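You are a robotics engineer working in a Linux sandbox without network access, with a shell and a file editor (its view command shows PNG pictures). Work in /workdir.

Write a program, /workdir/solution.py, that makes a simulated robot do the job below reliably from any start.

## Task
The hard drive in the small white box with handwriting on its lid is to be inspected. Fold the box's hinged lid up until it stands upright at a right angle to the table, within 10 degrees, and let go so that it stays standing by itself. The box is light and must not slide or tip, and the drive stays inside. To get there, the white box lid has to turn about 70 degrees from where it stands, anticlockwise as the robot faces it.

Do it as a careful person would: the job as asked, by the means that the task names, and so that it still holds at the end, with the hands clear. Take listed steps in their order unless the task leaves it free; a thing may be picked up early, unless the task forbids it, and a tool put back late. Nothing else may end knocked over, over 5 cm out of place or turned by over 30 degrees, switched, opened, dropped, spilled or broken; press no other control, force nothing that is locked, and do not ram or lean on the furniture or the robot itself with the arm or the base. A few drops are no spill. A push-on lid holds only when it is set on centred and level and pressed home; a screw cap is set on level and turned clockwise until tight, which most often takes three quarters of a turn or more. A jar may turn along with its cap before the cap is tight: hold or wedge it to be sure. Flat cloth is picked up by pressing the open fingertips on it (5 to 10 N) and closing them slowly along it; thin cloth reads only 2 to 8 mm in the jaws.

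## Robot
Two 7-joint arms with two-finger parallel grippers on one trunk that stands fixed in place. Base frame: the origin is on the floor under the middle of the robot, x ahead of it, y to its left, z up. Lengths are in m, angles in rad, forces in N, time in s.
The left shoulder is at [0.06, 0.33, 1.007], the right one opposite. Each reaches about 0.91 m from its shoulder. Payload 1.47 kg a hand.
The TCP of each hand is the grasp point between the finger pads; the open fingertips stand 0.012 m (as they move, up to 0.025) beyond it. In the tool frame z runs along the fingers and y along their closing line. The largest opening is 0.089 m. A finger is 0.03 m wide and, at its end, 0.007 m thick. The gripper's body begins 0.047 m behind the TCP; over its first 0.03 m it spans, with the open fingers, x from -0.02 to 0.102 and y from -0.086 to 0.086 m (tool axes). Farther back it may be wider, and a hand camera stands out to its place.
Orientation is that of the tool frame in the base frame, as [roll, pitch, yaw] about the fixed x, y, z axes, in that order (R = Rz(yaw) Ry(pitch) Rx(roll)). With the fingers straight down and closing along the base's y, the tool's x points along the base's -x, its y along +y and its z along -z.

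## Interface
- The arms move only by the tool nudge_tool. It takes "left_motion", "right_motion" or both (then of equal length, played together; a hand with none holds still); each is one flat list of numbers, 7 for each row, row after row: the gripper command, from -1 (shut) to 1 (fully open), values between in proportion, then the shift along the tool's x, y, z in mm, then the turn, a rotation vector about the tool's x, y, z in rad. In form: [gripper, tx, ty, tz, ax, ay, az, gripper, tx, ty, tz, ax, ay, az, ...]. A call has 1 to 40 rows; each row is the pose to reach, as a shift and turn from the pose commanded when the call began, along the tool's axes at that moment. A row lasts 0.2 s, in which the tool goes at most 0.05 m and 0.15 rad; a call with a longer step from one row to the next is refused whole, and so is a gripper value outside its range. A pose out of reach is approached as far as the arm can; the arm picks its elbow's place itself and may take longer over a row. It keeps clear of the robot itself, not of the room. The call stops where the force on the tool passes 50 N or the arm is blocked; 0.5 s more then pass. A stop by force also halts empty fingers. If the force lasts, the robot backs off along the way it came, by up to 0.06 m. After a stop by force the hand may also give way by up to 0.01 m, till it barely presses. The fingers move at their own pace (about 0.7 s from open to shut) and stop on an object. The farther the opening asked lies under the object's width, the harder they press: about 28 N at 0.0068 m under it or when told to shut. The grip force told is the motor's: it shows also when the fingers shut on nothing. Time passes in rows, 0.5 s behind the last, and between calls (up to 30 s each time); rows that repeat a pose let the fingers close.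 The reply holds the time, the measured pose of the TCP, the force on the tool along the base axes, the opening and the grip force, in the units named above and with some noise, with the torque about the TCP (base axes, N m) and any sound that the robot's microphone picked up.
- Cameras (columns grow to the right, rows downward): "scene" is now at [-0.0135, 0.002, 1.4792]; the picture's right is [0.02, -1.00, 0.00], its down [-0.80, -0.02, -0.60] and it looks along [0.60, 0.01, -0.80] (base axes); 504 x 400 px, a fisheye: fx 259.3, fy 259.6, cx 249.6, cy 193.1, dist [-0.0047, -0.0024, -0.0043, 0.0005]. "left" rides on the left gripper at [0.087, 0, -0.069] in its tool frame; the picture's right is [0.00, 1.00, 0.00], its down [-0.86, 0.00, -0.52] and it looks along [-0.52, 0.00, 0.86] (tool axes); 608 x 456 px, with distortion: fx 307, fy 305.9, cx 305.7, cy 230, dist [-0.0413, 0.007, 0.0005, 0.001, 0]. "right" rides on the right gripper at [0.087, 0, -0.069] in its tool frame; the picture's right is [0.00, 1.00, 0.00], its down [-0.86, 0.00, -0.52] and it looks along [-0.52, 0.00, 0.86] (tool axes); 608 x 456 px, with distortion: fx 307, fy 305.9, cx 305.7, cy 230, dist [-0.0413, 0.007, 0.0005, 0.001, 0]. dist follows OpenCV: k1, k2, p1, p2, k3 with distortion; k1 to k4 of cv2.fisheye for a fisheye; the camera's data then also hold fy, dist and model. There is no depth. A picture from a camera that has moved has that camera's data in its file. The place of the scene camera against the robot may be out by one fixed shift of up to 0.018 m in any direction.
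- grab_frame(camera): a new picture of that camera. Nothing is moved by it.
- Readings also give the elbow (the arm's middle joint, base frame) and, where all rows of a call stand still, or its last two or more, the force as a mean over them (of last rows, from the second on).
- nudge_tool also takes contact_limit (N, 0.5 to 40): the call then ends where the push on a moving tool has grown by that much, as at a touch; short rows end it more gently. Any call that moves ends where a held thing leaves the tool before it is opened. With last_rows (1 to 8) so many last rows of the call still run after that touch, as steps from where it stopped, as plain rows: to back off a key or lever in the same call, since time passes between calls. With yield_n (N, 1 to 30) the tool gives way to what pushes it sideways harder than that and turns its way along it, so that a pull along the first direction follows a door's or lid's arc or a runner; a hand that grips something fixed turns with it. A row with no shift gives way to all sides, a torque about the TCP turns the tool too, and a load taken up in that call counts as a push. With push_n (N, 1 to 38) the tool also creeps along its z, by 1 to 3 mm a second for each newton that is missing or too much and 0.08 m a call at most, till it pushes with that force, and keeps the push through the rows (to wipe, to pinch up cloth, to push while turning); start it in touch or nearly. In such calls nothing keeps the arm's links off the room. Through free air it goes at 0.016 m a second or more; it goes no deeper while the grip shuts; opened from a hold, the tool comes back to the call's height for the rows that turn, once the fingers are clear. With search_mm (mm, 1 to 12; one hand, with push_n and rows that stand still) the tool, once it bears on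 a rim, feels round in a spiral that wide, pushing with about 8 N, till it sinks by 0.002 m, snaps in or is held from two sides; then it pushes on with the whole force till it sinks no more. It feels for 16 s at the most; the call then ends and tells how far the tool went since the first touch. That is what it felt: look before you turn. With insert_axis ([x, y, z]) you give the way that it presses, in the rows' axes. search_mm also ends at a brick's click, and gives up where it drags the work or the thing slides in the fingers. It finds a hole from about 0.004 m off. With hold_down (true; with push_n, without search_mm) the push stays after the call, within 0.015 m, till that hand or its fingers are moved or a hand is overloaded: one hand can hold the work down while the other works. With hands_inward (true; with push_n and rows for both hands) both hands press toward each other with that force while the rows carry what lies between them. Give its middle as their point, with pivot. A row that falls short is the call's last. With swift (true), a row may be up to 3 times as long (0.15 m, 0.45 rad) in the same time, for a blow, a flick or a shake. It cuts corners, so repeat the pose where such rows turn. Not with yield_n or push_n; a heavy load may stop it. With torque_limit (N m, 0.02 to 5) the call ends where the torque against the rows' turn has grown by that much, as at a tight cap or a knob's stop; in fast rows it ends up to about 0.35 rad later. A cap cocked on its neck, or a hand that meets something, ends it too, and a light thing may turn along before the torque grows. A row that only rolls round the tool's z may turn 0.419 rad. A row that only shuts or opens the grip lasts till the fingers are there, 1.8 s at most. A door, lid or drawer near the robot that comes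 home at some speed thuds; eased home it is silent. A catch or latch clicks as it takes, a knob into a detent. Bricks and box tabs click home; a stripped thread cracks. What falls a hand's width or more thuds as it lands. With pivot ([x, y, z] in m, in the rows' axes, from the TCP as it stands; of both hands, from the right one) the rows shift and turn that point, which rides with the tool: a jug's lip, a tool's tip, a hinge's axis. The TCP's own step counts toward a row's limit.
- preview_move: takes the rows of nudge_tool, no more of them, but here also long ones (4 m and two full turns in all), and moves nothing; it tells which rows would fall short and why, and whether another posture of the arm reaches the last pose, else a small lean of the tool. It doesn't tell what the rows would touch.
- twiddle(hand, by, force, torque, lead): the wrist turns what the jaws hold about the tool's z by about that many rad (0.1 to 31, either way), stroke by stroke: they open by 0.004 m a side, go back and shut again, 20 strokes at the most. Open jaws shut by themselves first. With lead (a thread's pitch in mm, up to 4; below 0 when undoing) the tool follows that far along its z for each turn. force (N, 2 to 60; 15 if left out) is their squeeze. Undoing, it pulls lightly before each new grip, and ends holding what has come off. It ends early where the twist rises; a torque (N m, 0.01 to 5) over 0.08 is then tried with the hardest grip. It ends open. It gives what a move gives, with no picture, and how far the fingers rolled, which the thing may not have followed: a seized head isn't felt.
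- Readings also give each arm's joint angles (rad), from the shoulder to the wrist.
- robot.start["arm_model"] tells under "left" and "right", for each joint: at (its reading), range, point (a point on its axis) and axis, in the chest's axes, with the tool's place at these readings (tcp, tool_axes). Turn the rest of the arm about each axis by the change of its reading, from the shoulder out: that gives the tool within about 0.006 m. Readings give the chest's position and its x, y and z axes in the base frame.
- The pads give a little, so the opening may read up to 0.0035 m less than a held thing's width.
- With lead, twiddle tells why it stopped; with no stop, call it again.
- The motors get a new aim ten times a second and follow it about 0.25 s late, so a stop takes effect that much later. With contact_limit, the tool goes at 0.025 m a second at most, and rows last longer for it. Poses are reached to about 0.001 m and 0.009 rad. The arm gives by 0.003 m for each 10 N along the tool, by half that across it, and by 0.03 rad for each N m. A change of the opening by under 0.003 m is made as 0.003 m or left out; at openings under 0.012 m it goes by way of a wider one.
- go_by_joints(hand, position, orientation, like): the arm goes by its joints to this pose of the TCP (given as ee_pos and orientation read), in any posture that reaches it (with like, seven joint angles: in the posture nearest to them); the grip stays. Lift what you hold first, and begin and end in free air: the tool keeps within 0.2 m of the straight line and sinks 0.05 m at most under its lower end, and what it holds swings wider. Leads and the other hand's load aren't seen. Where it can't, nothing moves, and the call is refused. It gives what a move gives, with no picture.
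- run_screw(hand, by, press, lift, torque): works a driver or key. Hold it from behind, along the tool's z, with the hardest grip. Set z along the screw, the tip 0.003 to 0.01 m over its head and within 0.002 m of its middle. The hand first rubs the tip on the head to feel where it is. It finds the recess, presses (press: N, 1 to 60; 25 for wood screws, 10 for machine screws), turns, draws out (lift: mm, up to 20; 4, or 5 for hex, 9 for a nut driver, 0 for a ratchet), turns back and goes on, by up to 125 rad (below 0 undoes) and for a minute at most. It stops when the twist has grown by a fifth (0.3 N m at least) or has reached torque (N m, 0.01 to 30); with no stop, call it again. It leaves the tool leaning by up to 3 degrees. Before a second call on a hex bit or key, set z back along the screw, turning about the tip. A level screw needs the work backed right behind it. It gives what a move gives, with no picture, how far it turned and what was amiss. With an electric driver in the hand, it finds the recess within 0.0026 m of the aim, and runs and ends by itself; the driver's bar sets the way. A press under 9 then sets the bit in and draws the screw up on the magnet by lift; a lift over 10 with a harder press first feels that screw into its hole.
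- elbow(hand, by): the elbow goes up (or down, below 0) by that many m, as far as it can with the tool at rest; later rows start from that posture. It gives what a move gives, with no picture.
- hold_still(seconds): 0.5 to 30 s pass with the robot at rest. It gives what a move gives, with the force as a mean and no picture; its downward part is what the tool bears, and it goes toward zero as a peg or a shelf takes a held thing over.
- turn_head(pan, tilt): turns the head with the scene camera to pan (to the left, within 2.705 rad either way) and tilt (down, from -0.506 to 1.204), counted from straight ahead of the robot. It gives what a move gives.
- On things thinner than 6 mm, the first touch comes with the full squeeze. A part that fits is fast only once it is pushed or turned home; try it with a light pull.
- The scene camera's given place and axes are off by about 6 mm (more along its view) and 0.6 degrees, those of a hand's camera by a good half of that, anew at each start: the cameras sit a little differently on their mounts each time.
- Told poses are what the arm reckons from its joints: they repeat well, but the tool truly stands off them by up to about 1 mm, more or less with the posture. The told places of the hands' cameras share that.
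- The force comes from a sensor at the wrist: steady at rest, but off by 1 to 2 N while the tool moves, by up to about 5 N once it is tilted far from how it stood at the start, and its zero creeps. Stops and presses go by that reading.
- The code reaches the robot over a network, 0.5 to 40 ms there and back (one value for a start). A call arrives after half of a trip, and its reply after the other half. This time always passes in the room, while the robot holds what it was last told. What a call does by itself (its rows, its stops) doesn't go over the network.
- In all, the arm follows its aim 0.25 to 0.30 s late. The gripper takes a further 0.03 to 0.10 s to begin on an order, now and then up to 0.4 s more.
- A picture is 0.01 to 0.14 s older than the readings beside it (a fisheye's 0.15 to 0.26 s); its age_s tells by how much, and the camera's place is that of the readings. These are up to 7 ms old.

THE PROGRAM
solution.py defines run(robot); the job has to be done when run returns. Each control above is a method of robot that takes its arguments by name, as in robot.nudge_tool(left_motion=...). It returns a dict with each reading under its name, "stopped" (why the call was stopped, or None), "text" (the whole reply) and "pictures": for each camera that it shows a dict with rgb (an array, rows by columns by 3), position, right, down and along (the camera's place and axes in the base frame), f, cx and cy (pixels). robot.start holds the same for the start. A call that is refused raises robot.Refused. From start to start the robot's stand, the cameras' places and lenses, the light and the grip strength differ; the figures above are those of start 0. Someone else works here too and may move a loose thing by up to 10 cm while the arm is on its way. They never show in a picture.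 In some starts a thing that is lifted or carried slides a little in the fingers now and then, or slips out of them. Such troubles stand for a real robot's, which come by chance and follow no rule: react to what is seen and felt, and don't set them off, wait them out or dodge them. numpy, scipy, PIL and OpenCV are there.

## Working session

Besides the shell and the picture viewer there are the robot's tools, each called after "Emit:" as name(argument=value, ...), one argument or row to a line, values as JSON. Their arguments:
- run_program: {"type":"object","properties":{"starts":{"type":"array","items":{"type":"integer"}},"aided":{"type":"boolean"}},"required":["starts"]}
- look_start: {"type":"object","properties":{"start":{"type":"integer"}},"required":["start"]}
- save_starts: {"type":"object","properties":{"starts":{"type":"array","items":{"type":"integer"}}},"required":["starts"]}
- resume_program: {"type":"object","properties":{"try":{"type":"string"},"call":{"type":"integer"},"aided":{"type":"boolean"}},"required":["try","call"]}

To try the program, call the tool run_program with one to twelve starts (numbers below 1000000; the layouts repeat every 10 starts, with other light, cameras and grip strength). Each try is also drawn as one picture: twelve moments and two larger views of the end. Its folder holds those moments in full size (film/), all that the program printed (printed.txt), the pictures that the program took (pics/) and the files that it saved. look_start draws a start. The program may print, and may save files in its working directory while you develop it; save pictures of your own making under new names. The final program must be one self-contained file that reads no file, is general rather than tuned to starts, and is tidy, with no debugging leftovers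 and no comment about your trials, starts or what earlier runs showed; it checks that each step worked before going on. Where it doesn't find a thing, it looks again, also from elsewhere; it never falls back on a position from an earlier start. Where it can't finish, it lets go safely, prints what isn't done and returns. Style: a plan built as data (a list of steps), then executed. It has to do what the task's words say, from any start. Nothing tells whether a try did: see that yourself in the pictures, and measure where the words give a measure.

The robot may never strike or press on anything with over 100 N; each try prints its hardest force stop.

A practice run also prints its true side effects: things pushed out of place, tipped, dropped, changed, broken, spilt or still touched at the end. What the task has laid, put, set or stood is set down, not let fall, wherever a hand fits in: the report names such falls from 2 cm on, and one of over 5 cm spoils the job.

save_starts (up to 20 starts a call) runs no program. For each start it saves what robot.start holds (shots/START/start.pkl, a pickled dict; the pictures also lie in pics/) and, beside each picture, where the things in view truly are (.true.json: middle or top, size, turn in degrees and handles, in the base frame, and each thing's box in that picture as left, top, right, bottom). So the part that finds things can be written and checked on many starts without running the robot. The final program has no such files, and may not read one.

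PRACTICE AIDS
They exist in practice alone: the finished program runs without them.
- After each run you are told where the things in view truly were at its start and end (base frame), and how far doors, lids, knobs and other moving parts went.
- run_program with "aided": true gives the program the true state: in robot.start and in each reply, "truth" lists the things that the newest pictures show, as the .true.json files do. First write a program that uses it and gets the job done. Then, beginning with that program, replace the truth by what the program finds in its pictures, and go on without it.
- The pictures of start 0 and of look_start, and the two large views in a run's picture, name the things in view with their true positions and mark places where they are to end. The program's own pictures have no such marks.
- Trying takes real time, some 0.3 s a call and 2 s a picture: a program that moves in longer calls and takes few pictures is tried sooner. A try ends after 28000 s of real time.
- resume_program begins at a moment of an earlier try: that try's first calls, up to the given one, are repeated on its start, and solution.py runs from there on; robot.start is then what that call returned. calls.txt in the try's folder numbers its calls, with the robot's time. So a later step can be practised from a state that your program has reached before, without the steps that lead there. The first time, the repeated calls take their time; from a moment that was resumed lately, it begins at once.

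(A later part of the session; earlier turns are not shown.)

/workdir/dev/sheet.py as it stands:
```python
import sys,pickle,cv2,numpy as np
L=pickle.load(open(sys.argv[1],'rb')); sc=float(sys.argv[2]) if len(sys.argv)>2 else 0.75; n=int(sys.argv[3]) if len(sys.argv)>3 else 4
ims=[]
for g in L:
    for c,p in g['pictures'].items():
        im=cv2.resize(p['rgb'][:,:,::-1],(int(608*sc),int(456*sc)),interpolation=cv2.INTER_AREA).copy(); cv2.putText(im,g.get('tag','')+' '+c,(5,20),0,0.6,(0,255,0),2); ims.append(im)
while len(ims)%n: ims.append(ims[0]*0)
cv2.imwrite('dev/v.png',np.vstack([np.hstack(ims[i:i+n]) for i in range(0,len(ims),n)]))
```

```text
in right (20.0, [0.733, 0.067, 0.831]) ([0.735, 0.0, 0.792], -178.0, 0)
go 26 t 23.2 stopped None p [0.6641 0.0616 0.9879] err [-0.0003 -0.0005  0.0006] rot [ 0.001 -0.004  0.   ] F [-0.4, 0.1, -0.1] open 0.0889 []
   q [2.784, -0.948, -2.037, 1.955, -0.119, -0.489, -2.571]
top left (90.4, [0.733, 0.067, 0.831]) ([0.735, 0.0, 0.792], -178.0, 0)
top right (90.4, [0.733, 0.067, 0.831]) ([0.735, 0.0, 0.792], -178.0, 0)
go 8 t 25.4 stopped None p [ 0.5904 -0.0262  1.0181] err [ 0.0001  0.0007 -0.0006] rot [ 0.001 -0.006  0.002] F [-0.1, 0.5, 0.0] open 0.0889 []
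   q [2.307, -0.81, -1.768, 2.374, -0.19, -0.524, -2.506]
out left (90.4, [0.733, 0.067, 0.831]) ([0.735, 0.0, 0.792], -178.0, 0)
out right (90.4, [0.733, 0.067, 0.831]) ([0.735, 0.0, 0.792], -178.0, 0)
go 6 t 27.2 stopped None p [ 0.5934 -0.1337  1.0308] err [-0.0006 -0.0009 -0.0005] rot [-0.001  0.003 -0.   ] F [-0.6, 0.7, 0.0] open 0.0889 []
   q [1.88, -0.96, -1.611, 2.461, -0.405, -0.297, -2.498]
end left (90.4, [0.733, 0.067, 0.831]) ([0.735, 0.0, 0.792], -178.0, 0)
end right (90.4, [0.733, 0.067, 0.831]) ([0.735, 0.0, 0.792], -178.0, 0)

start 3: the program ran to its end; ended at 27 s after 23 calls; force stops 0; side effects: none; picture: runs/005_start3/film.png
truly, at the start (base frame, m): white box lid middle [0.685, 0.054, 0.855], turned to 20.0 degrees (shut 0.0, open 170.0)
truly, at the end (base frame, m): white box lid middle [0.683, 0.118, 0.898], turned to 90.3 degrees (shut 0.0, open 170.0); catalog middle [0.585, -0.19, 0.757], turned -96.0 degrees; white mailing box middle [0.685, 0.05, 0.792], turned -178.0 degrees; hard drive middle [0.685, 0.05, 0.772], turned -90.0 degrees; cream tube middle [0.769, -0.17, 0.77], turned -165.0 degrees; curtain ring middle [0.64, 0.225, 0.76], turned -90.0 degrees; curtain ring middle [0.64, 0.178, 0.76], turned -90.0 degrees; cream tube middle [0.769, -0.25, 0.77], turned -170.0 degrees; curtain ring middle [0.69, 0.225, 0.76], turned -90.0 degrees; tackle box lid latch middle [0.922, 0.036, 0.979], turned to 0.0 degrees (shut 0.0, open 90.0); cream tube middle [0.711, -0.335, 0.77], turned -152.0 degrees; curtain ring middle [0.69, 0.178, 0.76], turned -90.0 degrees; curtain ring middle [0.74, 0.178, 0.76], turned -90.0 degrees; curtain ring middle [0.74, 0.225, 0.76], turned -90.0 degrees; catalog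 middle [0.535, -0.42, 0.757], turned -98.0 degrees; cream tube middle [0.739, -0.376, 0.77], turned -152.0 degrees
truly, parts that move: white box lid turns from 0 (shut) to 170 (open) degrees: 20 at the start, 20 to 90.3 on the way, 90.3 at the end; tackle box lid latch turns from 0 (shut) to 90 (open) degrees: 0 at the start, 0 to 0 on the way, 0 at the end; tackle box front door turns from 0 (shut) to 92 (open) degrees: 0 at the start, 0 to 0 on the way, 0 at the end
[-0.    -0.004  0.002] F [0.0, -0.2, -0.2] open 0.0888 []
   q [0.969, -0.464, -0.398, 2.126, -0.086, 1.044, -2.498]
survey left (20.0, [0.683, 0.117, 0.831]) None
survey right (20.0, [0.683, 0.117, 0.831]) None
go 11 t 7.2 stopped None p [0.4797 0.26   1.0968] err [-0.0006  0.0001  0.0003] rot [ 0.001 -0.003  0.004] F [0.5, 0.8, 0.7] open 0.0888 []
   q [1.504, -1.086, -0.895, 2.196, -0.833, 1.306, -3.016]
go 12 t 10.2 stopped None p [ 0.5434 -0.0817  1.0315] err [0.0003 0.0005 0.0002] rot [0.002 0.004 0.004] F [0.1, 0.0, 0.0] open 0.0888 []
   q [1.948, -0.883, -1.484, 2.609, -0.031, -0.496, -2.707]
hover left (20.0, [0.683, 0.117, 0.831]) ([0.685, 0.05, 0.792], -178.0, 0)
hover right (20.0, [0.683, 0.117, 0.831]) ([0.685, 0.05, 0.792], -178.0, 0)
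go 6 t 12.0 stopped None p [ 0.5683 -0.0534  0.9209] err [-0.0004 -0.0002  0.0001] rot [-0.003  0.003 -0.003] F [0.3, -0.1, -0.3] open 0.0888 []
   q [2.34, -1.042, -1.948, 2.477, -0.295, -0.703, -2.688]
pre left (20.0, [0.683, 0.117, 0.831]) ([0.685, 0.05, 0.792], -178.0, 0)
pre right (20.0, [0.683, 0.117, 0.831]) ([0.685, 0.05, 0.792], -178.0, 0)
go 11 t 16.2 stopped None p [0.618  0.0068 0.9001] err [-0.0001  0.0006  0.0002] rot [ 0.    -0.003 -0.001] F [0.2, -0.2, 0.1] open 0.0888 []
   q [2.606, -1.14, -2.032, 2.199, -0.251, -0.668, -2.712]
in left (20.0, [0.683, 0.117, 0.831]) ([0.685, 0.05, 0.792], -178.0, 0)
in right (20.0, [0.683, 0.117, 0.831]) ([0.685, 0.05, 0.792], -178.0, 0)
go 26 t 23.4 stopped None p [0.6144 0.1118 0.9878] err [-0.     -0.0003  0.0005] rot [ 0.    -0.003 -0.001] F [0.1, -0.3, -0.2] open 0.0888 []
   q [2.927, -0.89, -2.042, 2.011, 0.068, -0.62, -2.641]
top left (90.3, [0.683, 0.117, 0.831]) ([0.685, 0.05, 0.792], -178.0, 0)
top right (90.3, [0.683, 0.117, 0.831]) ([0.685, 0.05, 0.792], -178.0, 0)
go 8 t 25.6 stopped None p [0.5404 0.0234 1.0182] err [ 0.0001  0.0003 -0.0005] rot [0.001 0.001 0.007] F [0.1, -0.1, -0.1] open 0.0888 []
   q [2.457, -0.709, -1.751, 2.452, 0.005, -0.689, -2.536]
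out left (90.3, [0.683, 0.117, 0.831]) ([0.685, 0.05, 0.792], -178.0, 0)
out right (90.3, [0.683, 0.117, 0.831]) ([0.685, 0.05, 0.792], -178.0, 0)
go 6 t 27.4 stopped None p [ 0.543  -0.0835  1.0309] err [-0.001  -0.0007 -0.0004] rot [ 0.003  0.004 -0.005] F [0.1, 0.1, -0.3] open 0.0888 []
   q [1.936, -0.829, -1.536, 2.608, -0.209, -0.494, -2.527]
end left (90.3, [0.683, 0.117, 0.831]) ([0.685, 0.05, 0.792], -178.0, 0)
end right (90.3, [0.683, 0.117, 0.831]) ([0.685, 0.05, 0.792], -178.0, 0)

start 4: the program ran to its end; ended at 27 s after 23 calls; force stops 0; side effects: none; picture: runs/005_start4/film.png
truly, at the start (base frame, m): white box lid middle [0.735, -0.046, 0.855], turned to 20.0 degrees (shut 0.0, open 170.0)
truly, at the end (base frame, m): white box lid middle [0.733, 0.018, 0.898], turned to 90.8 degrees (shut 0.0, open 170.0); catalog middle [0.635, -0.29, 0.757], turned -96.0 degrees; white mailing box middle [0.735, -0.05, 0.792], turned -178.0 degrees; hard drive middle [0.735, -0.05, 0.772], turned -90.0 degrees; cream tube middle [0.819, -0.27, 0.77], turned -165.0 degrees; curtain ring middle [0.69, 0.125, 0.76], turned -90.0 degrees; curtain ring middle [0.69, 0.078, 0.76], turned -90.0 degrees; cream tube middle [0.819, -0.35, 0.77], turned -170.0 degrees; curtain ring middle [0.74, 0.125, 0.76], turned -90.0 degrees; tackle box lid latch middle [0.972, -0.064, 0.979], turned to 0.0 degrees (shut 0.0, open 90.0); cream tube middle [0.761, -0.435, 0.77], turned -152.0 degrees; curtain ring middle [0.74, 0.078, 0.76], turned -90.0 degrees; curtain ring middle [0.79, 0.078, 0.76], turned -90.0 degrees; curtain ring middle [0.79, 0.125, 0.76], turned -90.0 degrees; catalog middle [0.585, -0.52, 0.757], turned -98.0 degrees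; cream tube middle [0.789, -0.476, 0.77], turned -152.0 degrees
truly, parts that move: white box lid turns from 0 (shut) to 170 (open) degrees: 20 at the start, 20 to 90.8 on the way, 90.8 at the end; tackle box lid latch turns from 0 (shut) to 90 (open) degrees: 0 at the start, 0 to 0 on the way, 0 at the end; tackle box front door turns from 0 (shut) to 92 (open) degrees: 0 at the start, 0 to 0 on the way, 0 at the end
0.7, 0.1, 0.2] open 0.0888 []
   q [1.237, -0.538, -0.588, 2.124, -0.258, 1.063, -2.358]
survey left (20.0, [0.733, 0.017, 0.831]) None
survey right (20.0, [0.733, 0.017, 0.831]) None
go 11 t 7.2 stopped None p [0.5302 0.1593 1.0966] err [-0.0001 -0.0006  0.0001] rot [ 0.     0.004 -0.003] F [0.1, 0.4, 0.5] open 0.0888 []
   q [1.751, -0.773, -1.079, 2.037, -0.742, 1.1, -2.967]
go 12 t 10.1 stopped None p [ 0.5925 -0.1817  1.0307] err [-0.0006  0.0005 -0.0006] rot [-0.001 -0.006  0.001] F [-1.7, -0.6, 1.0] open 0.0888 []
   q [1.717, -1.079, -1.506, 2.494, -0.162, -0.159, -2.806]
hover left (20.0, [0.733, 0.017, 0.831]) ([0.735, -0.05, 0.792], -178.0, 0)
hover right (20.0, [0.733, 0.017, 0.831]) ([0.735, -0.05, 0.792], -178.0, 0)
go 6 t 11.9 stopped None p [ 0.6185 -0.1527  0.9207] err [-0.0002  0.0005 -0.0001] rot [ 0.002  0.    -0.002] F [-1.7, -0.7, 1.1] open 0.0888 []
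   q [2.012, -1.222, -1.885, 2.379, -0.511, -0.353, -2.716]
pre left (20.0, [0.733, 0.017, 0.831]) ([0.735, -0.05, 0.792], -178.0, 0)
pre right (20.0, [0.733, 0.017, 0.831]) ([0.735, -0.05, 0.792], -178.0, 0)
go 10 t 16.2 stopped None p [ 0.6691 -0.0939  0.8997] err [ 0.001  -0.0001 -0.0002] rot [ 0.001  0.002 -0.002] F [-1.8, -0.6, 0.9] open 0.0888 []
   q [2.306, -1.269, -1.962, 2.14, -0.459, -0.396, -2.716]
in left (20.0, [0.733, 0.017, 0.831]) ([0.735, -0.05, 0.792], -178.0, 0)
in right (20.0, [0.733, 0.017, 0.831]) ([0.735, -0.05, 0.792], -178.0, 0)
go 26 t 23.4 stopped None p [0.6638 0.0119 0.9871] err [-0.0006 -0.0002 -0.0002] rot [ 0.001  0.002 -0.002] F [-1.7, -0.9, 0.8] open 0.0888 []
   q [2.606, -0.96, -1.969, 2.054, -0.202, -0.469, -2.564]
top left (90.8, [0.733, 0.017, 0.831]) ([0.735, -0.05, 0.792], -178.0, 0)
top right (90.8, [0.733, 0.017, 0.831]) ([0.735, -0.05, 0.792], -178.0, 0)
go 8 t 25.6 stopped None p [ 0.5905 -0.0768  1.0192] err [0.0002 0.0001 0.0005] rot [-0.006 -0.005  0.004] F [-1.7, -0.7, 0.9] open 0.0888 []
   q [2.101, -0.853, -1.707, 2.431, -0.332, -0.438, -2.464]
out left (90.8, [0.733, 0.017, 0.831]) ([0.735, -0.05, 0.792], -178.0, 0)
out right (90.8, [0.733, 0.017, 0.831]) ([0.735, -0.05, 0.792], -178.0, 0)
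go 6 t 27.4 stopped None p [ 0.5942 -0.1833  1.0316] err [ 0.0002 -0.0005  0.0003] rot [-0.     0.    -0.002] F [-1.7, -0.7, 0.8] open 0.0888 []
   q [1.724, -1.082, -1.58, 2.461, -0.527, -0.15, -2.494]
end left (90.8, [0.733, 0.017, 0.831]) ([0.735, -0.05, 0.792], -178.0, 0)
end right (90.8, [0.733, 0.017, 0.831]) ([0.735, -0.05, 0.792], -178.0, 0)

start 5: the program ran to its end; ended at 28 s after 23 calls; force stops 0; side effects: none; picture: runs/005_start5/film.png
truly, at the start (base frame, m): white box lid middle [0.735, 0.004, 0.855], turned to 20.0 degrees (shut 0.0, open 170.0)
truly, at the end (base frame, m): white box lid middle [0.733, 0.068, 0.898], turned to 90.1 degrees (shut 0.0, open 170.0); catalog middle [0.635, -0.24, 0.757], turned -96.0 degrees; white mailing box middle [0.735, 0.0, 0.792], turned -178.0 degrees; hard drive middle [0.735, 0.0, 0.772], turned -90.0 degrees; cream tube middle [0.819, -0.22, 0.77], turned -165.0 degrees; curtain ring middle [0.69, 0.175, 0.76], turned -90.0 degrees; curtain ring middle [0.69, 0.128, 0.76], turned -90.0 degrees; cream tube middle [0.819, -0.3, 0.77], turned -170.0 degrees; curtain ring middle [0.74, 0.175, 0.76], turned -90.0 degrees; tackle box lid latch middle [0.972, -0.014, 0.979], turned to 0.0 degrees (shut 0.0, open 90.0); cream tube middle [0.761, -0.385, 0.77], turned -152.0 degrees; curtain ring middle [0.74, 0.128, 0.76], turned -90.0 degrees; curtain ring middle [0.79, 0.128, 0.76], turned -90.0 degrees; curtain ring middle [0.79, 0.175, 0.76], turned -90.0 degrees; catalog middle [0.585, -0.47, 0.757], turned -98.0 degrees; cream tube middle [0.789, -0.426, 0.77], turned -152.0 degrees
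truly, parts that move: white box lid turns from 0 (shut) to 170 (open) degrees: 20 at the start, 20 to 90.1 on the way, 90.1 at the end; tackle box lid latch turns from 0 (shut) to 90 (open) degrees: 0 at the start, 0 to 0 on the way, 0 at the end; tackle box front door turns from 0 (shut) to 92 (open) degrees: 0 at the start, 0 to 0 on the way, 0 at the end
] rot [-0.     0.     0.004] F [0.3, -0.1, 0.8] open 0.0888 []
   q [1.094, -0.496, -0.487, 2.129, -0.164, 1.047, -2.436]
survey left (20.0, [0.733, 0.067, 0.831]) None
survey right (20.0, [0.733, 0.067, 0.831]) None
go 11 t 7.3 stopped None p [0.5311 0.2103 1.0968] err [0.0008 0.0004 0.0003] rot [ 0.006  0.002 -0.001] F [-0.1, 0.1, 0.5] open 0.0888 []
   q [1.62, -0.822, -1.044, 2.066, -0.728, 1.122, -3.061]
go 12 t 10.3 stopped None p [ 0.594 -0.132  1.031] err [ 0.0009  0.0002 -0.0003] rot [-0.     0.004 -0.003] F [0.5, -0.8, 2.8] open 0.0888 []
   q [1.883, -0.986, -1.555, 2.478, -0.169, -0.305, -2.71]
hover left (20.0, [0.733, 0.067, 0.831]) ([0.735, 0.0, 0.792], -178.0, 0)
hover right (20.0, [0.733, 0.067, 0.831]) ([0.735, 0.0, 0.792], -178.0, 0)
go 6 t 12.2 stopped None p [ 0.6179 -0.1036  0.9205] err [-0.0008 -0.0004 -0.0003] rot [ 0.004  0.    -0.002] F [0.9, -0.6, 3.0] open 0.0888 []
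   q [2.196, -1.147, -1.937, 2.351, -0.457, -0.485, -2.665]
pre left (20.0, [0.733, 0.067, 0.831]) ([0.735, 0.0, 0.792], -178.0, 0)
pre right (20.0, [0.733, 0.067, 0.831]) ([0.735, 0.0, 0.792], -178.0, 0)
go 11 t 16.5 stopped None p [ 0.6678 -0.0434  0.8997] err [-0.0003  0.0004 -0.0002] rot [-0.004  0.     0.005] F [0.6, -0.7, 2.8] open 0.0888 []
   q [2.482, -1.21, -2.016, 2.089, -0.394, -0.487, -2.677]
in left (20.0, [0.733, 0.067, 0.831]) ([0.735, 0.0, 0.792], -178.0, 0)
in right (20.0, [0.733, 0.067, 0.831]) ([0.735, 0.0, 0.792], -178.0, 0)
go 26 t 23.8 stopped None p [0.6646 0.0622 0.988 ] err [0.0002 0.0001 0.0007] rot [ 0.004  0.    -0.002] F [0.6, -0.8, 3.1] open 0.0888 []
   q [2.791, -0.944, -2.044, 1.951, -0.12, -0.496, -2.562]
top left (90.1, [0.733, 0.067, 0.831]) ([0.735, 0.0, 0.792], -178.0, 0)
top right (90.1, [0.733, 0.067, 0.831]) ([0.735, 0.0, 0.792], -178.0, 0)
go 8 t 26.0 stopped None p [ 0.5903 -0.0269  1.0189] err [-0.     -0.      0.0002] rot [ 0.002  0.    -0.002] F [0.8, -0.9, 2.9] open 0.0888 []
   q [2.307, -0.803, -1.772, 2.377, -0.195, -0.531, -2.494]
out left (90.1, [0.733, 0.067, 0.831]) ([0.735, 0.0, 0.792], -178.0, 0)
out right (90.1, [0.733, 0.067, 0.831]) ([0.735, 0.0, 0.792], -178.0, 0)
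go 6 t 27.9 stopped None p [ 0.5946 -0.1343  1.0323] err [ 0.0006 -0.0015  0.001 ] rot [-0.01  -0.002  0.001] F [0.8, -0.8, 2.9] open 0.0888 []
   q [1.874, -0.951, -1.607, 2.452, -0.415, -0.279, -2.482]
end left (90.1, [0.733, 0.067, 0.831]) ([0.735, 0.0, 0.792], -178.0, 0)
end right (90.1, [0.733, 0.067, 0.831]) ([0.735, 0.0, 0.792], -178.0, 0)

start 6: the program ran to its end; ended at 28 s after 23 calls; force stops 0; side effects: none; picture: runs/005_start6/film.png
truly, at the start (base frame, m): white box lid middle [0.685, 0.054, 0.855], turned to 20.0 degrees (shut 0.0, open 170.0); catalog middle [0.585, -0.19, 0.757], turned -96.0 degrees; curtain ring middle [0.64, 0.178, 0.76], turned -90.0 degrees; curtain ring middle [0.64, 0.225, 0.76], turned -90.0 degrees
truly, at the end (base frame, m): white box lid middle [0.683, 0.118, 0.898], turned to 90.4 degrees (shut 0.0, open 170.0); catalog middle [0.585, -0.19, 0.757], turned -96.0 degrees; white mailing box middle [0.685, 0.05, 0.792], turned -178.0 degrees; hard drive middle [0.685, 0.05, 0.772], turned -90.0 degrees; cream tube middle [0.77, -0.17, 0.77], turned -165.0 degrees; curtain ring middle [0.64, 0.225, 0.76], turned -90.0 degrees; curtain ring middle [0.64, 0.178, 0.76], turned -90.0 degrees; cream tube middle [0.77, -0.25, 0.77], turned -170.0 degrees; curtain ring middle [0.69, 0.225, 0.76], turned -90.0 degrees; tackle box lid latch middle [0.922, 0.036, 0.979], turned to 0.0 degrees (shut 0.0, open 90.0); cream tube middle [0.712, -0.335, 0.77], turned -152.0 degrees; curtain ring middle [0.69, 0.178, 0.76], turned -90.0 degrees; curtain ring middle [0.74, 0.178, 0.76], turned -90.0 degrees; curtain ring middle [0.74, 0.225, 0.76], turned -90.0 degrees; catalog middle [0.535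, -0.42, 0.757], turned -98.0 degrees; cream tube middle [0.74, -0.376, 0.77], turned -152.0 degrees
truly, parts that move: white box lid turns from 0 (shut) to 170 (open) degrees: 20 at the start, 20 to 90.4 on the way, 90.4 at the end; tackle box lid latch turns from 0 (shut) to 90 (open) degrees: 0 at the start, 0 to 0 on the way, 0 at the end; tackle box front door turns from 0 (shut) to 92 (open) degrees: 0 at the start, 0 to 0 on the way, 0 at the end
3  0.001  0.001] F [-0.2, -0.3, -0.2] open 0.0888 []
   q [0.969, -0.468, -0.394, 2.128, -0.094, 1.042, -2.489]
survey left (20.0, [0.683, 0.117, 0.831]) None
survey right (20.0, [0.683, 0.117, 0.831]) None
go 11 t 7.2 stopped None p [0.4797 0.2598 1.096 ] err [-0.0006 -0.0001 -0.0005] rot [-0.    -0.001  0.003] F [0.2, 0.6, 0.6] open 0.0888 []
   q [1.52, -1.107, -0.897, 2.196, -0.85, 1.319, -3.004]
go 12 t 10.2 stopped None p [ 0.5429 -0.0822  1.0311] err [-0.0002 -0.     -0.0002] rot [-0.001 -0.004  0.001] F [-2.7, -0.6, -0.2] open 0.0888 []
   q [1.941, -0.89, -1.478, 2.609, -0.024, -0.483, -2.716]
hover left (20.0, [0.683, 0.117, 0.831]) ([0.685, 0.05, 0.792], -178.0, 0)
hover right (20.0, [0.683, 0.117, 0.831]) ([0.685, 0.05, 0.792], -178.0, 0)
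go 6 t 12.0 stopped None p [ 0.5685 -0.0521  0.921 ] err [-0.0002  0.0011  0.0002] rot [ 0.001  0.001 -0.006] F [-2.4, -0.7, -0.1] open 0.0888 []
   q [2.344, -1.045, -1.95, 2.473, -0.302, -0.702, -2.683]
pre left (20.0, [0.683, 0.117, 0.831]) ([0.685, 0.05, 0.792], -178.0, 0)
pre right (20.0, [0.683, 0.117, 0.831]) ([0.685, 0.05, 0.792], -178.0, 0)
go 10 t 16.3 stopped None p [0.618  0.0057 0.8998] err [-0.0001 -0.0005 -0.0001] rot [0.002 0.003 0.001] F [-2.7, -0.6, 0.0] open 0.0888 []
   q [2.608, -1.141, -2.035, 2.199, -0.255, -0.679, -2.71]
in left (20.0, [0.683, 0.117, 0.831]) ([0.685, 0.05, 0.792], -178.0, 0)
in right (20.0, [0.683, 0.117, 0.831]) ([0.685, 0.05, 0.792], -178.0, 0)
go 26 t 23.5 stopped None p [0.6146 0.1119 0.9869] err [ 0.0002 -0.0002 -0.0004] rot [0.002 0.003 0.001] F [-2.6, -0.4, -0.1] open 0.0888 []
   q [2.932, -0.897, -2.046, 2.009, 0.068, -0.632, -2.646]
top left (90.4, [0.683, 0.117, 0.831]) ([0.685, 0.05, 0.792], -178.0, 0)
top right (90.4, [0.683, 0.117, 0.831]) ([0.685, 0.05, 0.792], -178.0, 0)
go 9 t 25.9 stopped None p [0.5411 0.0237 1.0192] err [0.0008 0.0006 0.0005] rot [-0.003 -0.007 -0.002] F [-2.6, -0.3, 0.2] open 0.0888 []
   q [2.447, -0.717, -1.735, 2.447, 0.016, -0.67, -2.545]
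out left (90.4, [0.683, 0.117, 0.831]) ([0.685, 0.05, 0.792], -178.0, 0)
out right (90.4, [0.683, 0.117, 0.831]) ([0.685, 0.05, 0.792], -178.0, 0)
go 6 t 27.8 stopped None p [ 0.5436 -0.0829  1.0321] err [-0.0004 -0.0001  0.0008] rot [ 0.001 -0.     0.004] F [-2.4, 0.1, -0.4] open 0.0888 []
   q [1.934, -0.834, -1.529, 2.602, -0.194, -0.483, -2.548]
end left (90.4, [0.683, 0.117, 0.831]) ([0.685, 0.05, 0.792], -178.0, 0)
end right (90.4, [0.683, 0.117, 0.831]) ([0.685, 0.05, 0.792], -178.0, 0)

start 7: the program ran to its end; ended at 28 s after 23 calls; force stops 0; side effects: none; picture: runs/005_start7/film.png
truly, at the start (base frame, m): white box lid middle [0.735, -0.046, 0.855], turned to 20.0 degrees (shut 0.0, open 170.0)
truly, at the end (base frame, m): white box lid middle [0.733, 0.018, 0.898], turned to 90.1 degrees (shut 0.0, open 170.0); catalog middle [0.635, -0.29, 0.757], turned -96.0 degrees; white mailing box middle [0.735, -0.05, 0.792], turned -178.0 degrees; hard drive middle [0.735, -0.05, 0.772], turned -90.0 degrees; cream tube middle [0.819, -0.27, 0.77], turned -165.0 degrees; curtain ring middle [0.69, 0.125, 0.76], turned -90.0 degrees; curtain ring middle [0.69, 0.078, 0.76], turned -90.0 degrees; cream tube middle [0.819, -0.35, 0.77], turned -170.0 degrees; curtain ring middle [0.74, 0.125, 0.76], turned -90.0 degrees; tackle box lid latch middle [0.972, -0.064, 0.979], turned to 0.0 degrees (shut 0.0, open 90.0); cream tube middle [0.761, -0.435, 0.77], turned -152.0 degrees; curtain ring middle [0.74, 0.078, 0.76], turned -90.0 degrees; curtain ring middle [0.79, 0.078, 0.76], turned -90.0 degrees; curtain ring middle [0.79, 0.125, 0.76], turned -90.0 degrees; catalog middle [0.585, -0.52, 0.757], turned -98.0 degrees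; cream tube middle [0.789, -0.476, 0.77], turned -152.0 degrees
truly, parts that move: white box lid turns from 0 (shut) to 170 (open) degrees: 20 at the start, 20 to 90.1 on the way, 90.1 at the end; tackle box lid latch turns from 0 (shut) to 90 (open) degrees: 0 at the start, 0 to 0 on the way, 0 at the end; tackle box front door turns from 0 (shut) to 92 (open) degrees: 0 at the start, 0 to 0 on the way, 0 at the end
0.   ] F [-0.1, 0.1, 0.0] open 0.0888 []
   q [1.227, -0.529, -0.581, 2.122, -0.244, 1.063, -2.374]
survey left (20.0, [0.733, 0.017, 0.831]) None
survey right (20.0, [0.733, 0.017, 0.831]) None
go 12 t 7.4 stopped None p [0.5306 0.1594 1.0966] err [ 0.0003 -0.0005  0.0001] rot [ 0.003  0.002 -0.001] F [0.0, 0.1, 0.2] open 0.0888 []
   q [1.649, -0.654, -1.059, 2.049, -0.602, 1.021, -3.056]
go 12 t 10.4 stopped None p [ 0.5928 -0.1816  1.0313] err [-0.0003  0.0006 -0.    ] rot [-0.004 -0.     0.004] F [-0.4, -0.2, 0.1] open 0.0888 []
   q [1.717, -1.072, -1.501, 2.496, -0.14, -0.168, -2.822]
hover left (20.0, [0.733, 0.017, 0.831]) ([0.735, -0.05, 0.792], -178.0, 0)
hover right (20.0, [0.733, 0.017, 0.831]) ([0.735, -0.05, 0.792], -178.0, 0)
go 6 t 12.2 stopped None p [ 0.6188 -0.1528  0.921 ] err [0.0001 0.0004 0.0002] rot [0.003 0.006 0.002] F [-0.3, 0.1, 0.2] open 0.0888 []
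   q [2.018, -1.218, -1.892, 2.379, -0.527, -0.365, -2.705]
pre left (20.0, [0.733, 0.017, 0.831]) ([0.735, -0.05, 0.792], -178.0, 0)
pre right (20.0, [0.733, 0.017, 0.831]) ([0.735, -0.05, 0.792], -178.0, 0)
go 10 t 16.4 stopped None p [ 0.6679 -0.094   0.9008] err [-0.0002 -0.0002  0.0009] rot [ 0.003  0.    -0.002] F [-0.2, 0.0, 0.0] open 0.0888 []
   q [2.304, -1.264, -1.965, 2.145, -0.473, -0.4, -2.704]
in left (20.0, [0.733, 0.017, 0.831]) ([0.735, -0.05, 0.792], -178.0, 0)
in right (20.0, [0.733, 0.017, 0.831]) ([0.735, -0.05, 0.792], -178.0, 0)
go 26 t 23.7 stopped None p [0.6644 0.0119 0.9872] err [-0.     -0.0002 -0.0001] rot [ 0.003  0.    -0.002] F [-0.3, 0.1, 0.1] open 0.0888 []
   q [2.608, -0.963, -1.972, 2.051, -0.215, -0.468, -2.555]
top left (90.1, [0.733, 0.017, 0.831]) ([0.735, -0.05, 0.792], -178.0, 0)
top right (90.1, [0.733, 0.017, 0.831]) ([0.735, -0.05, 0.792], -178.0, 0)
go 8 t 25.9 stopped None p [ 0.5911 -0.0765  1.0191] err [0.0008 0.0004 0.0004] rot [-0.003 -0.006  0.002] F [-0.2, -0.1, 0.0] open 0.0888 []
   q [2.105, -0.855, -1.714, 2.429, -0.344, -0.44, -2.456]
out left (90.1, [0.733, 0.017, 0.831]) ([0.735, -0.05, 0.792], -178.0, 0)
out right (90.1, [0.733, 0.017, 0.831]) ([0.735, -0.05, 0.792], -178.0, 0)
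go 6 t 27.8 stopped None p [ 0.5935 -0.1831  1.031 ] err [-0.0005 -0.0003 -0.0003] rot [0.003 0.001 0.   ] F [-0.3, 0.2, 0.0] open 0.0888 []
   q [1.724, -1.086, -1.585, 2.463, -0.543, -0.154, -2.485]
end left (90.1, [0.733, 0.017, 0.831]) ([0.735, -0.05, 0.792], -178.0, 0)
end right (90.1, [0.733, 0.017, 0.831]) ([0.735, -0.05, 0.792], -178.0, 0)

start 8: the program ran to its end; ended at 28 s after 23 calls; force stops 0; side effects: none; picture: runs/005_start8/film.png
truly, at the start (base frame, m): white box lid middle [0.735, 0.004, 0.855], turned to 20.0 degrees (shut 0.0, open 170.0)
truly, at the end (base frame, m): white box lid middle [0.733, 0.068, 0.898], turned to 90.2 degrees (shut 0.0, open 170.0); catalog middle [0.635, -0.24, 0.757], turned -96.0 degrees; white mailing box middle [0.735, 0.0, 0.792], turned -178.0 degrees; hard drive middle [0.735, 0.0, 0.772], turned -90.0 degrees; cream tube middle [0.819, -0.22, 0.77], turned -165.0 degrees; curtain ring middle [0.69, 0.175, 0.76], turned -90.0 degrees; curtain ring middle [0.69, 0.128, 0.76], turned -90.0 degrees; cream tube middle [0.819, -0.3, 0.77], turned -170.0 degrees; curtain ring middle [0.74, 0.175, 0.76], turned -90.0 degrees; tackle box lid latch middle [0.972, -0.014, 0.979], turned to 0.0 degrees (shut 0.0, open 90.0); cream tube middle [0.761, -0.385, 0.77], turned -152.0 degrees; curtain ring middle [0.74, 0.128, 0.76], turned -90.0 degrees; curtain ring middle [0.79, 0.128, 0.76], turned -90.0 degrees; curtain ring middle [0.79, 0.175, 0.76], turned -90.0 degrees; catalog middle [0.585, -0.47, 0.757], turned -98.0 degrees; cream tube middle [0.789, -0.426, 0.77], turned -152.0 degrees
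truly, parts that move: white box lid turns from 0 (shut) to 170 (open) degrees: 20 at the start, 20 to 90.2 on the way, 90.2 at the end; tackle box lid latch turns from 0 (shut) to 90 (open) degrees: 0 at the start, 0 to 0 on the way, 0 at the end; tackle box front door turns from 0 (shut) to 92 (open) degrees: 0 at the start, 0 to 0 on the way, 0 at the end
 rot [-0.002  0.    -0.003] F [-0.2, -0.1, 0.1] open 0.0888 []
   q [1.009, -0.475, -0.424, 2.128, -0.113, 1.044, -2.47]
survey left (20.0, [0.733, 0.067, 0.831]) None
survey right (20.0, [0.733, 0.067, 0.831]) None
go 11 t 7.3 stopped None p [0.5302 0.2091 1.0967] err [-0.0001 -0.0008  0.0002] rot [-0.003  0.002 -0.004] F [0.1, 0.6, -0.3] open 0.0888 []
   q [1.651, -0.859, -1.049, 2.059, -0.756, 1.15, -3.046]
go 12 t 10.3 stopped None p [ 0.5938 -0.1317  1.0317] err [0.0007 0.0005 0.0004] rot [ 0.001 -0.005  0.003] F [0.6, 0.0, 0.6] open 0.0888 []
   q [1.88, -1.021, -1.503, 2.477, 0.026, -0.29, -2.901]
hover left (20.0, [0.733, 0.067, 0.831]) ([0.735, 0.0, 0.792], -178.0, 0)
hover right (20.0, [0.733, 0.067, 0.831]) ([0.735, 0.0, 0.792], -178.0, 0)
go 6 t 12.1 stopped None p [ 0.6186 -0.1023  0.921 ] err [-0.0001  0.0009  0.0002] rot [-0.    -0.001  0.002] F [0.8, -0.1, 0.6] open 0.0888 []
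   q [2.201, -1.14, -1.937, 2.347, -0.457, -0.483, -2.66]
pre left (20.0, [0.733, 0.067, 0.831]) ([0.735, 0.0, 0.792], -178.0, 0)
pre right (20.0, [0.733, 0.067, 0.831]) ([0.735, 0.0, 0.792], -178.0, 0)
go 10 t 16.4 stopped None p [ 0.6687 -0.0437  0.8998] err [ 0.0006  0.0001 -0.0001] rot [-0.    -0.001  0.002] F [0.6, -0.2, 0.6] open 0.0888 []
   q [2.478, -1.215, -2.014, 2.087, -0.403, -0.485, -2.674]
in left (20.0, [0.733, 0.067, 0.831]) ([0.735, 0.0, 0.792], -178.0, 0)
in right (20.0, [0.733, 0.067, 0.831]) ([0.735, 0.0, 0.792], -178.0, 0)
go 26 t 23.6 stopped None p [0.6646 0.0619 0.9881] err [ 0.0002 -0.0002  0.0008] rot [ 0.007 -0.    -0.004] F [0.8, -0.1, 0.5] open 0.0888 []
   q [2.789, -0.948, -2.042, 1.953, -0.126, -0.497, -2.559]
top left (90.2, [0.733, 0.067, 0.831]) ([0.735, 0.0, 0.792], -178.0, 0)
top right (90.2, [0.733, 0.067, 0.831]) ([0.735, 0.0, 0.792], -178.0, 0)
go 8 t 25.8 stopped None p [ 0.59   -0.0264  1.0185] err [-0.0003  0.0005 -0.0002] rot [-0.001  0.003  0.001] F [0.7, 0.0, 0.7] open 0.0888 []
   q [2.313, -0.794, -1.777, 2.377, -0.197, -0.536, -2.487]
out left (90.2, [0.733, 0.067, 0.831]) ([0.735, 0.0, 0.792], -178.0, 0)
out right (90.2, [0.733, 0.067, 0.831]) ([0.735, 0.0, 0.792], -178.0, 0)
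go 6 t 27.7 stopped None p [ 0.5942 -0.1331  1.0321] err [ 0.0002 -0.0003  0.0008] rot [-0.     0.001  0.001] F [0.7, 0.1, 0.7] open 0.0888 []
   q [1.881, -0.955, -1.614, 2.456, -0.424, -0.295, -2.478]
end left (90.2, [0.733, 0.067, 0.831]) ([0.735, 0.0, 0.792], -178.0, 0)
end right (90.2, [0.733, 0.067, 0.831]) ([0.735, 0.0, 0.792], -178.0, 0)

start 9: the program ran to its end; ended at 28 s after 23 calls; force stops 0; side effects: none; picture: runs/005_start9/film.png
truly, at the start (base frame, m): white box lid middle [0.685, 0.054, 0.855], turned to 20.0 degrees (shut 0.0, open 170.0)
truly, at the end (base frame, m): white box lid middle [0.683, 0.118, 0.898], turned to 90.2 degrees (shut 0.0, open 170.0); catalog middle [0.585, -0.19, 0.757], turned -96.0 degrees; white mailing box middle [0.685, 0.05, 0.792], turned -178.0 degrees; hard drive middle [0.685, 0.05, 0.772], turned -90.0 degrees; cream tube middle [0.769, -0.17, 0.77], turned -165.0 degrees; curtain ring middle [0.64, 0.225, 0.76], turned -90.0 degrees; curtain ring middle [0.64, 0.178, 0.76], turned -90.0 degrees; cream tube middle [0.769, -0.25, 0.77], turned -170.0 degrees; curtain ring middle [0.69, 0.225, 0.76], turned -90.0 degrees; tackle box lid latch middle [0.922, 0.036, 0.979], turned to 0.0 degrees (shut 0.0, open 90.0); cream tube middle [0.711, -0.335, 0.77], turned -152.0 degrees; curtain ring middle [0.69, 0.178, 0.76], turned -90.0 degrees; curtain ring middle [0.74, 0.178, 0.76], turned -90.0 degrees; curtain ring middle [0.74, 0.225, 0.76], turned -90.0 degrees; catalog middle [0.535, -0.42, 0.757], turned -98.0 degrees; cream tube middle [0.739, -0.376, 0.77], turned -152.0 degrees
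truly, parts that move: white box lid turns from 0 (shut) to 170 (open) degrees: 20 at the start, 20 to 90.2 on the way, 90.2 at the end; tackle box lid latch turns from 0 (shut) to 90 (open) degrees: 0 at the start, 0 to 0 on the way, 0 at the end; tackle box front door turns from 0 (shut) to 92 (open) degrees: 0 at the start, 0 to 0 on the way, 0 at the end
1 -0.001  0.001] F [-0.2, 0.0, 0.1] open 0.0888 []
   q [1.127, -0.503, -0.511, 2.126, -0.182, 1.051, -2.421]
survey left (20.0, [0.683, 0.117, 0.831]) None
survey right (20.0, [0.683, 0.117, 0.831]) None
go 11 t 7.1 stopped None p [0.4809 0.2591 1.0958] err [ 0.0006 -0.0008 -0.0007] rot [-0.004 -0.001  0.002] F [0.5, -0.4, -0.6] open 0.0888 []
   q [1.454, -1.03, -0.899, 2.203, -0.773, 1.251, -3.061]
go 12 t 10.1 stopped None p [ 0.5435 -0.0823  1.031 ] err [ 0.0004 -0.0001 -0.0003] rot [-0.001  0.004  0.002] F [0.2, -0.3, 0.0] open 0.0888 []
   q [1.944, -0.874, -1.491, 2.611, -0.051, -0.494, -2.686]
hover left (20.0, [0.683, 0.117, 0.831]) ([0.685, 0.05, 0.792], -178.0, 0)
hover right (20.0, [0.683, 0.117, 0.831]) ([0.685, 0.05, 0.792], -178.0, 0)
go 6 t 11.9 stopped None p [ 0.568  -0.0522  0.9209] err [-0.0007  0.001   0.0001] rot [ 0.    -0.002  0.004] F [0.2, -0.4, -0.1] open 0.0888 []
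   q [2.349, -1.028, -1.965, 2.471, -0.33, -0.702, -2.658]
pre left (20.0, [0.683, 0.117, 0.831]) ([0.685, 0.05, 0.792], -178.0, 0)
pre right (20.0, [0.683, 0.117, 0.831]) ([0.685, 0.05, 0.792], -178.0, 0)
go 10 t 16.1 stopped None p [0.6185 0.0057 0.9001] err [ 0.0004 -0.0005  0.0002] rot [ 0.005 -0.002 -0.003] F [0.2, -0.4, 0.3] open 0.0888 []
   q [2.609, -1.134, -2.046, 2.196, -0.279, -0.675, -2.681]
in left (20.0, [0.683, 0.117, 0.831]) ([0.685, 0.05, 0.792], -178.0, 0)
in right (20.0, [0.683, 0.117, 0.831]) ([0.685, 0.05, 0.792], -178.0, 0)
go 26 t 23.3 stopped None p [0.6148 0.112  0.9869] err [ 0.0004 -0.0001 -0.0004] rot [-0.008  0.004 -0.003] F [0.2, -0.4, 0.2] open 0.0888 []
   q [2.946, -0.873, -2.066, 2.007, 0.075, -0.623, -2.62]
top left (90.2, [0.683, 0.117, 0.831]) ([0.685, 0.05, 0.792], -178.0, 0)
top right (90.2, [0.683, 0.117, 0.831]) ([0.685, 0.05, 0.792], -178.0, 0)
go 9 t 25.6 stopped None p [0.5409 0.023  1.0183] err [ 0.0006 -0.0001 -0.0004] rot [-0.     0.002  0.003] F [0.4, 0.0, 0.3] open 0.0888 []
   q [2.459, -0.7, -1.759, 2.45, -0.009, -0.686, -2.515]
out left (90.2, [0.683, 0.117, 0.831]) ([0.685, 0.05, 0.792], -178.0, 0)
out right (90.2, [0.683, 0.117, 0.831]) ([0.685, 0.05, 0.792], -178.0, 0)
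go 6 t 27.5 stopped None p [ 0.5447 -0.0831  1.0313] err [ 0.0007 -0.0003 -0.    ] rot [ 0.004 -0.002 -0.001] F [0.3, -0.5, 0.1] open 0.0888 []
   q [1.937, -0.834, -1.541, 2.597, -0.225, -0.48, -2.522]
end left (90.2, [0.683, 0.117, 0.831]) ([0.685, 0.05, 0.792], -178.0, 0)
end right (90.2, [0.683, 0.117, 0.831]) ([0.685, 0.05, 0.792], -178.0, 0)

start 10: the program ran to its end; ended at 28 s after 23 calls; force stops 0; side effects: none; picture: runs/005_start10/film.png
truly, at the start (base frame, m): white box lid middle [0.685, 0.054, 0.855], turned to 20.0 degrees (shut 0.0, open 170.0); catalog middle [0.585, -0.19, 0.757], turned -96.0 degrees
truly, at the end (base frame, m): white box lid middle [0.683, 0.117, 0.898], turned to 89.7 degrees (shut 0.0, open 170.0); catalog middle [0.585, -0.19, 0.757], turned -96.0 degrees; white mailing box middle [0.685, 0.05, 0.792], turned -178.0 degrees; hard drive middle [0.685, 0.05, 0.772], turned -90.0 degrees; cream tube middle [0.77, -0.17, 0.77], turned -165.0 degrees; curtain ring middle [0.64, 0.225, 0.76], turned -90.0 degrees; curtain ring middle [0.64, 0.178, 0.76], turned -90.0 degrees; cream tube middle [0.77, -0.25, 0.77], turned -170.0 degrees; curtain ring middle [0.69, 0.225, 0.76], turned -90.0 degrees; tackle box lid latch middle [0.922, 0.036, 0.979], turned to 0.0 degrees (shut 0.0, open 90.0); cream tube middle [0.712, -0.335, 0.77], turned -152.0 degrees; curtain ring middle [0.69, 0.178, 0.76], turned -90.0 degrees; curtain ring middle [0.74, 0.178, 0.76], turned -90.0 degrees; curtain ring middle [0.74, 0.225, 0.76], turned -90.0 degrees; catalog middle [0.535, -0.42, 0.757], turned -98.0 degrees; cream tube middle [0.74, -0.376, 0.77], turned -152.0 degrees
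truly, parts that move: white box lid turns from 0 (shut) to 170 (open) degrees: 20 at the start, 20 to 89.7 on the way, 89.7 at the end; tackle box lid latch turns from 0 (shut) to 90 (open) degrees: 0 at the start, 0 to 0 on the way, 0 at the end; tackle box front door turns from 0 (shut) to 92 (open) degrees: 0 at the start, 0 to 0 on the way, 0 at the end
1  0.    ] rot [0.001 0.001 0.002] F [0.0, -0.4, 0.1] open 0.0888 []
   q [1.03, -0.48, -0.442, 2.128, -0.124, 1.044, -2.466]
survey left (20.0, [0.683, 0.117, 0.831]) None
survey right (20.0, [0.683, 0.117, 0.831]) None
go 11 t 7.2 stopped None p [0.4802 0.2595 1.0965] err [-0.0001 -0.0004  0.    ] rot [0.001 0.    0.001] F [0.0, 0.0, 0.0] open 0.0888 []
   q [1.524, -1.107, -0.897, 2.194, -0.852, 1.319, -3.005]
go 12 t 10.2 stopped None p [ 0.543  -0.0818  1.0313] err [-0.0001  0.0004 -0.    ] rot [ 0.002 -0.     0.   ] F [0.3, -0.3, 0.0] open 0.0888 []
   q [1.943, -0.878, -1.491, 2.609, -0.061, -0.489, -2.679]
hover left (20.0, [0.683, 0.117, 0.831]) ([0.685, 0.05, 0.792], -178.0, 0)
hover right (20.0, [0.683, 0.117, 0.831]) ([0.685, 0.05, 0.792], -178.0, 0)
go 6 t 12.1 stopped None p [ 0.5688 -0.0533  0.9201] err [ 0.0001 -0.0001 -0.0007] rot [-0.007  0.    -0.002] F [0.3, -0.2, 0.2] open 0.0888 []
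   q [2.347, -1.025, -1.962, 2.471, -0.314, -0.698, -2.66]
pre left (20.0, [0.683, 0.117, 0.831]) ([0.685, 0.05, 0.792], -178.0, 0)
pre right (20.0, [0.683, 0.117, 0.831]) ([0.685, 0.05, 0.792], -178.0, 0)
go 10 t 16.3 stopped None p [0.6179 0.0063 0.9004] err [-0.0002  0.0001  0.0005] rot [0.002 0.001 0.   ] F [0.4, -0.2, 0.0] open 0.0888 []
   q [2.615, -1.127, -2.046, 2.197, -0.264, -0.679, -2.688]
in left (20.0, [0.683, 0.117, 0.831]) ([0.685, 0.05, 0.792], -178.0, 0)
in right (20.0, [0.683, 0.117, 0.831]) ([0.685, 0.05, 0.792], -178.0, 0)
go 26 t 23.6 stopped None p [0.6142 0.1113 0.9882] err [-0.0002 -0.0008  0.0009] rot [0.002 0.001 0.   ] F [0.2, 0.0, 0.2] open 0.0888 []
   q [2.92, -0.904, -2.023, 2.012, 0.091, -0.628, -2.677]
top left (89.7, [0.683, 0.117, 0.831]) ([0.685, 0.05, 0.792], -178.0, 0)
top right (89.7, [0.683, 0.117, 0.831]) ([0.685, 0.05, 0.792], -178.0, 0)
go 8 t 25.8 stopped None p [0.5401 0.0233 1.0182] err [-0.0002  0.0002 -0.0005] rot [0.002 0.001 0.001] F [0.2, -0.2, 0.3] open 0.0888 []
   q [2.457, -0.71, -1.749, 2.452, 0.007, -0.689, -2.532]
out left (89.7, [0.683, 0.117, 0.831]) ([0.685, 0.05, 0.792], -178.0, 0)
out right (89.7, [0.683, 0.117, 0.831]) ([0.685, 0.05, 0.792], -178.0, 0)
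go 6 t 27.7 stopped None p [ 0.5447 -0.0827  1.0314] err [0.0007 0.0001 0.0001] rot [ 0.002  0.001 -0.001] F [0.2, 0.0, 0.0] open 0.0888 []
   q [1.939, -0.834, -1.534, 2.601, -0.199, -0.485, -2.543]
end left (89.7, [0.683, 0.117, 0.831]) ([0.685, 0.05, 0.792], -178.0, 0)
end right (89.7, [0.683, 0.117, 0.831]) ([0.685, 0.05, 0.792], -178.0, 0)

start 11: the program ran to its end; ended at 28 s after 23 calls; force stops 0; side effects: none; picture: runs/005_start11/film.png
truly, at the start (base frame, m): white box lid middle [0.735, -0.046, 0.855], turned to 20.0 degrees (shut 0.0, open 170.0)
truly, at the end (base frame, m): white box lid middle [0.733, 0.018, 0.898], turned to 90.4 degrees (shut 0.0, open 170.0); catalog middle [0.635, -0.29, 0.757], turned -96.0 degrees; white mailing box middle [0.735, -0.05, 0.792], turned -178.0 degrees; hard drive middle [0.735, -0.05, 0.772], turned -90.0 degrees; cream tube middle [0.819, -0.27, 0.77], turned -165.0 degrees; curtain ring middle [0.69, 0.125, 0.76], turned -90.0 degrees; curtain ring middle [0.69, 0.078, 0.76], turned -90.0 degrees; cream tube middle [0.819, -0.35, 0.77], turned -170.0 degrees; curtain ring middle [0.74, 0.125, 0.76], turned -90.0 degrees; tackle box lid latch middle [0.972, -0.064, 0.979], turned to 0.0 degrees (shut 0.0, open 90.0); cream tube middle [0.761, -0.435, 0.77], turned -152.0 degrees; curtain ring middle [0.74, 0.078, 0.76], turned -90.0 degrees; curtain ring middle [0.79, 0.078, 0.76], turned -90.0 degrees; curtain ring middle [0.79, 0.125, 0.76], turned -90.0 degrees; catalog middle [0.585, -0.52, 0.757], turned -98.0 degrees; cream tube middle [0.789, -0.476, 0.77], turned -152.0 degrees
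truly, parts that move: white box lid turns from 0 (shut) to 170 (open) degrees: 20 at the start, 20 to 90.4 on the way, 90.4 at the end; tackle box lid latch turns from 0 (shut) to 90 (open) degrees: 0 at the start, 0 to 0 on the way, 0 at the end; tackle box front door turns from 0 (shut) to 92 (open) degrees: 0 at the start, 0 to 0 on the way, 0 at the end
5, 0.1, -1.0] open 0.0889 []
   q [1.237, -0.534, -0.592, 2.121, -0.248, 1.066, -2.372]
survey left (20.0, [0.733, 0.017, 0.831]) None
survey right (20.0, [0.733, 0.017, 0.831]) None
go 11 t 7.3 stopped None p [0.5308 0.1599 1.0961] err [ 0.0005  0.     -0.0004] rot [-0.004 -0.006  0.003] F [0.8, 0.2, 0.1] open 0.0889 []
   q [1.719, -0.723, -1.08, 2.032, -0.677, 1.077, -3.007]
go 12 t 10.2 stopped None p [ 0.5931 -0.182   1.0314] err [0.     0.0002 0.0001] rot [-0.001  0.006  0.006] F [0.1, 0.4, -2.6] open 0.0889 []
   q [1.719, -1.072, -1.506, 2.498, -0.157, -0.176, -2.808]
hover left (20.0, [0.733, 0.017, 0.831]) ([0.735, -0.05, 0.792], -178.0, 0)
hover right (20.0, [0.733, 0.017, 0.831]) ([0.735, -0.05, 0.792], -178.0, 0)
go 6 t 12.1 stopped None p [ 0.6188 -0.1526  0.9204] err [ 0.0001  0.0006 -0.0004] rot [-0.    -0.    -0.005] F [0.0, 0.4, -2.7] open 0.0889 []
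   q [2.012, -1.223, -1.883, 2.379, -0.506, -0.349, -2.719]
pre left (20.0, [0.733, 0.017, 0.831]) ([0.735, -0.05, 0.792], -178.0, 0)
pre right (20.0, [0.733, 0.017, 0.831]) ([0.735, -0.05, 0.792], -178.0, 0)
go 10 t 16.4 stopped None p [ 0.6676 -0.0943  0.901 ] err [-0.0005 -0.0005  0.0011] rot [ 0.005 -0.001  0.002] F [-0.2, 0.5, -2.9] open 0.0889 []
   q [2.299, -1.271, -1.958, 2.149, -0.461, -0.396, -2.723]
in left (20.0, [0.733, 0.017, 0.831]) ([0.735, -0.05, 0.792], -178.0, 0)
in right (20.0, [0.733, 0.017, 0.831]) ([0.735, -0.05, 0.792], -178.0, 0)
go 26 t 23.7 stopped None p [0.6649 0.0124 0.9863] err [ 0.0005  0.0003 -0.001 ] rot [-0.    -0.003 -0.005] F [-0.1, 0.4, -2.5] open 0.0889 []
   q [2.606, -0.967, -1.967, 2.049, -0.204, -0.459, -2.566]
top left (90.4, [0.733, 0.017, 0.831]) ([0.735, -0.05, 0.792], -178.0, 0)
top right (90.4, [0.733, 0.017, 0.831]) ([0.735, -0.05, 0.792], -178.0, 0)
go 9 t 26.1 stopped None p [ 0.5897 -0.0763  1.0191] err [-0.0006  0.0006  0.0004] rot [-0.006  0.005  0.006] F [-0.1, 0.3, -2.7] open 0.0889 []
   q [2.108, -0.843, -1.71, 2.438, -0.321, -0.456, -2.468]
out left (90.4, [0.733, 0.017, 0.831]) ([0.735, -0.05, 0.792], -178.0, 0)
out right (90.4, [0.733, 0.017, 0.831]) ([0.735, -0.05, 0.792], -178.0, 0)
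go 6 t 28.0 stopped None p [ 0.5944 -0.1839  1.0314] err [ 0.0004 -0.0011  0.0001] rot [ 0.    -0.004 -0.003] F [-0.1, 0.2, -2.5] open 0.0889 []
   q [1.723, -1.087, -1.58, 2.457, -0.529, -0.141, -2.494]
end left (90.4, [0.733, 0.017, 0.831]) ([0.735, -0.05, 0.792], -178.0, 0)
end right (90.4, [0.733, 0.017, 0.831]) ([0.735, -0.05, 0.792], -178.0, 0)
```

```bash
cd /workdir; python3 dev/sheet.py runs/005_start1/log.pkl 0.7 4; python3 - <<'EOF'
import pickle,cv2,numpy as np
ims=[]
for tag,c in (('hover','left'),('pre','right')):
  for i in range(12):
    L=pickle.load(open(f'runs/005_start{i}/log.pkl','rb'))
    g=[g for g in L if g['tag']==tag and c in g['pictures']][0]
    im=g['pictures'][c]['rgb'][:,:,::-1]
    im=im[100:400,160:460] if c=='left' else im[0:300,60:360]
    ims.append(im)
cv2.imwrite('dev/w.png',np.vstack([np.hstack(ims[i:i+6]) for i in range(0,24,6)]))
EOF
```

```text
(no output)
```

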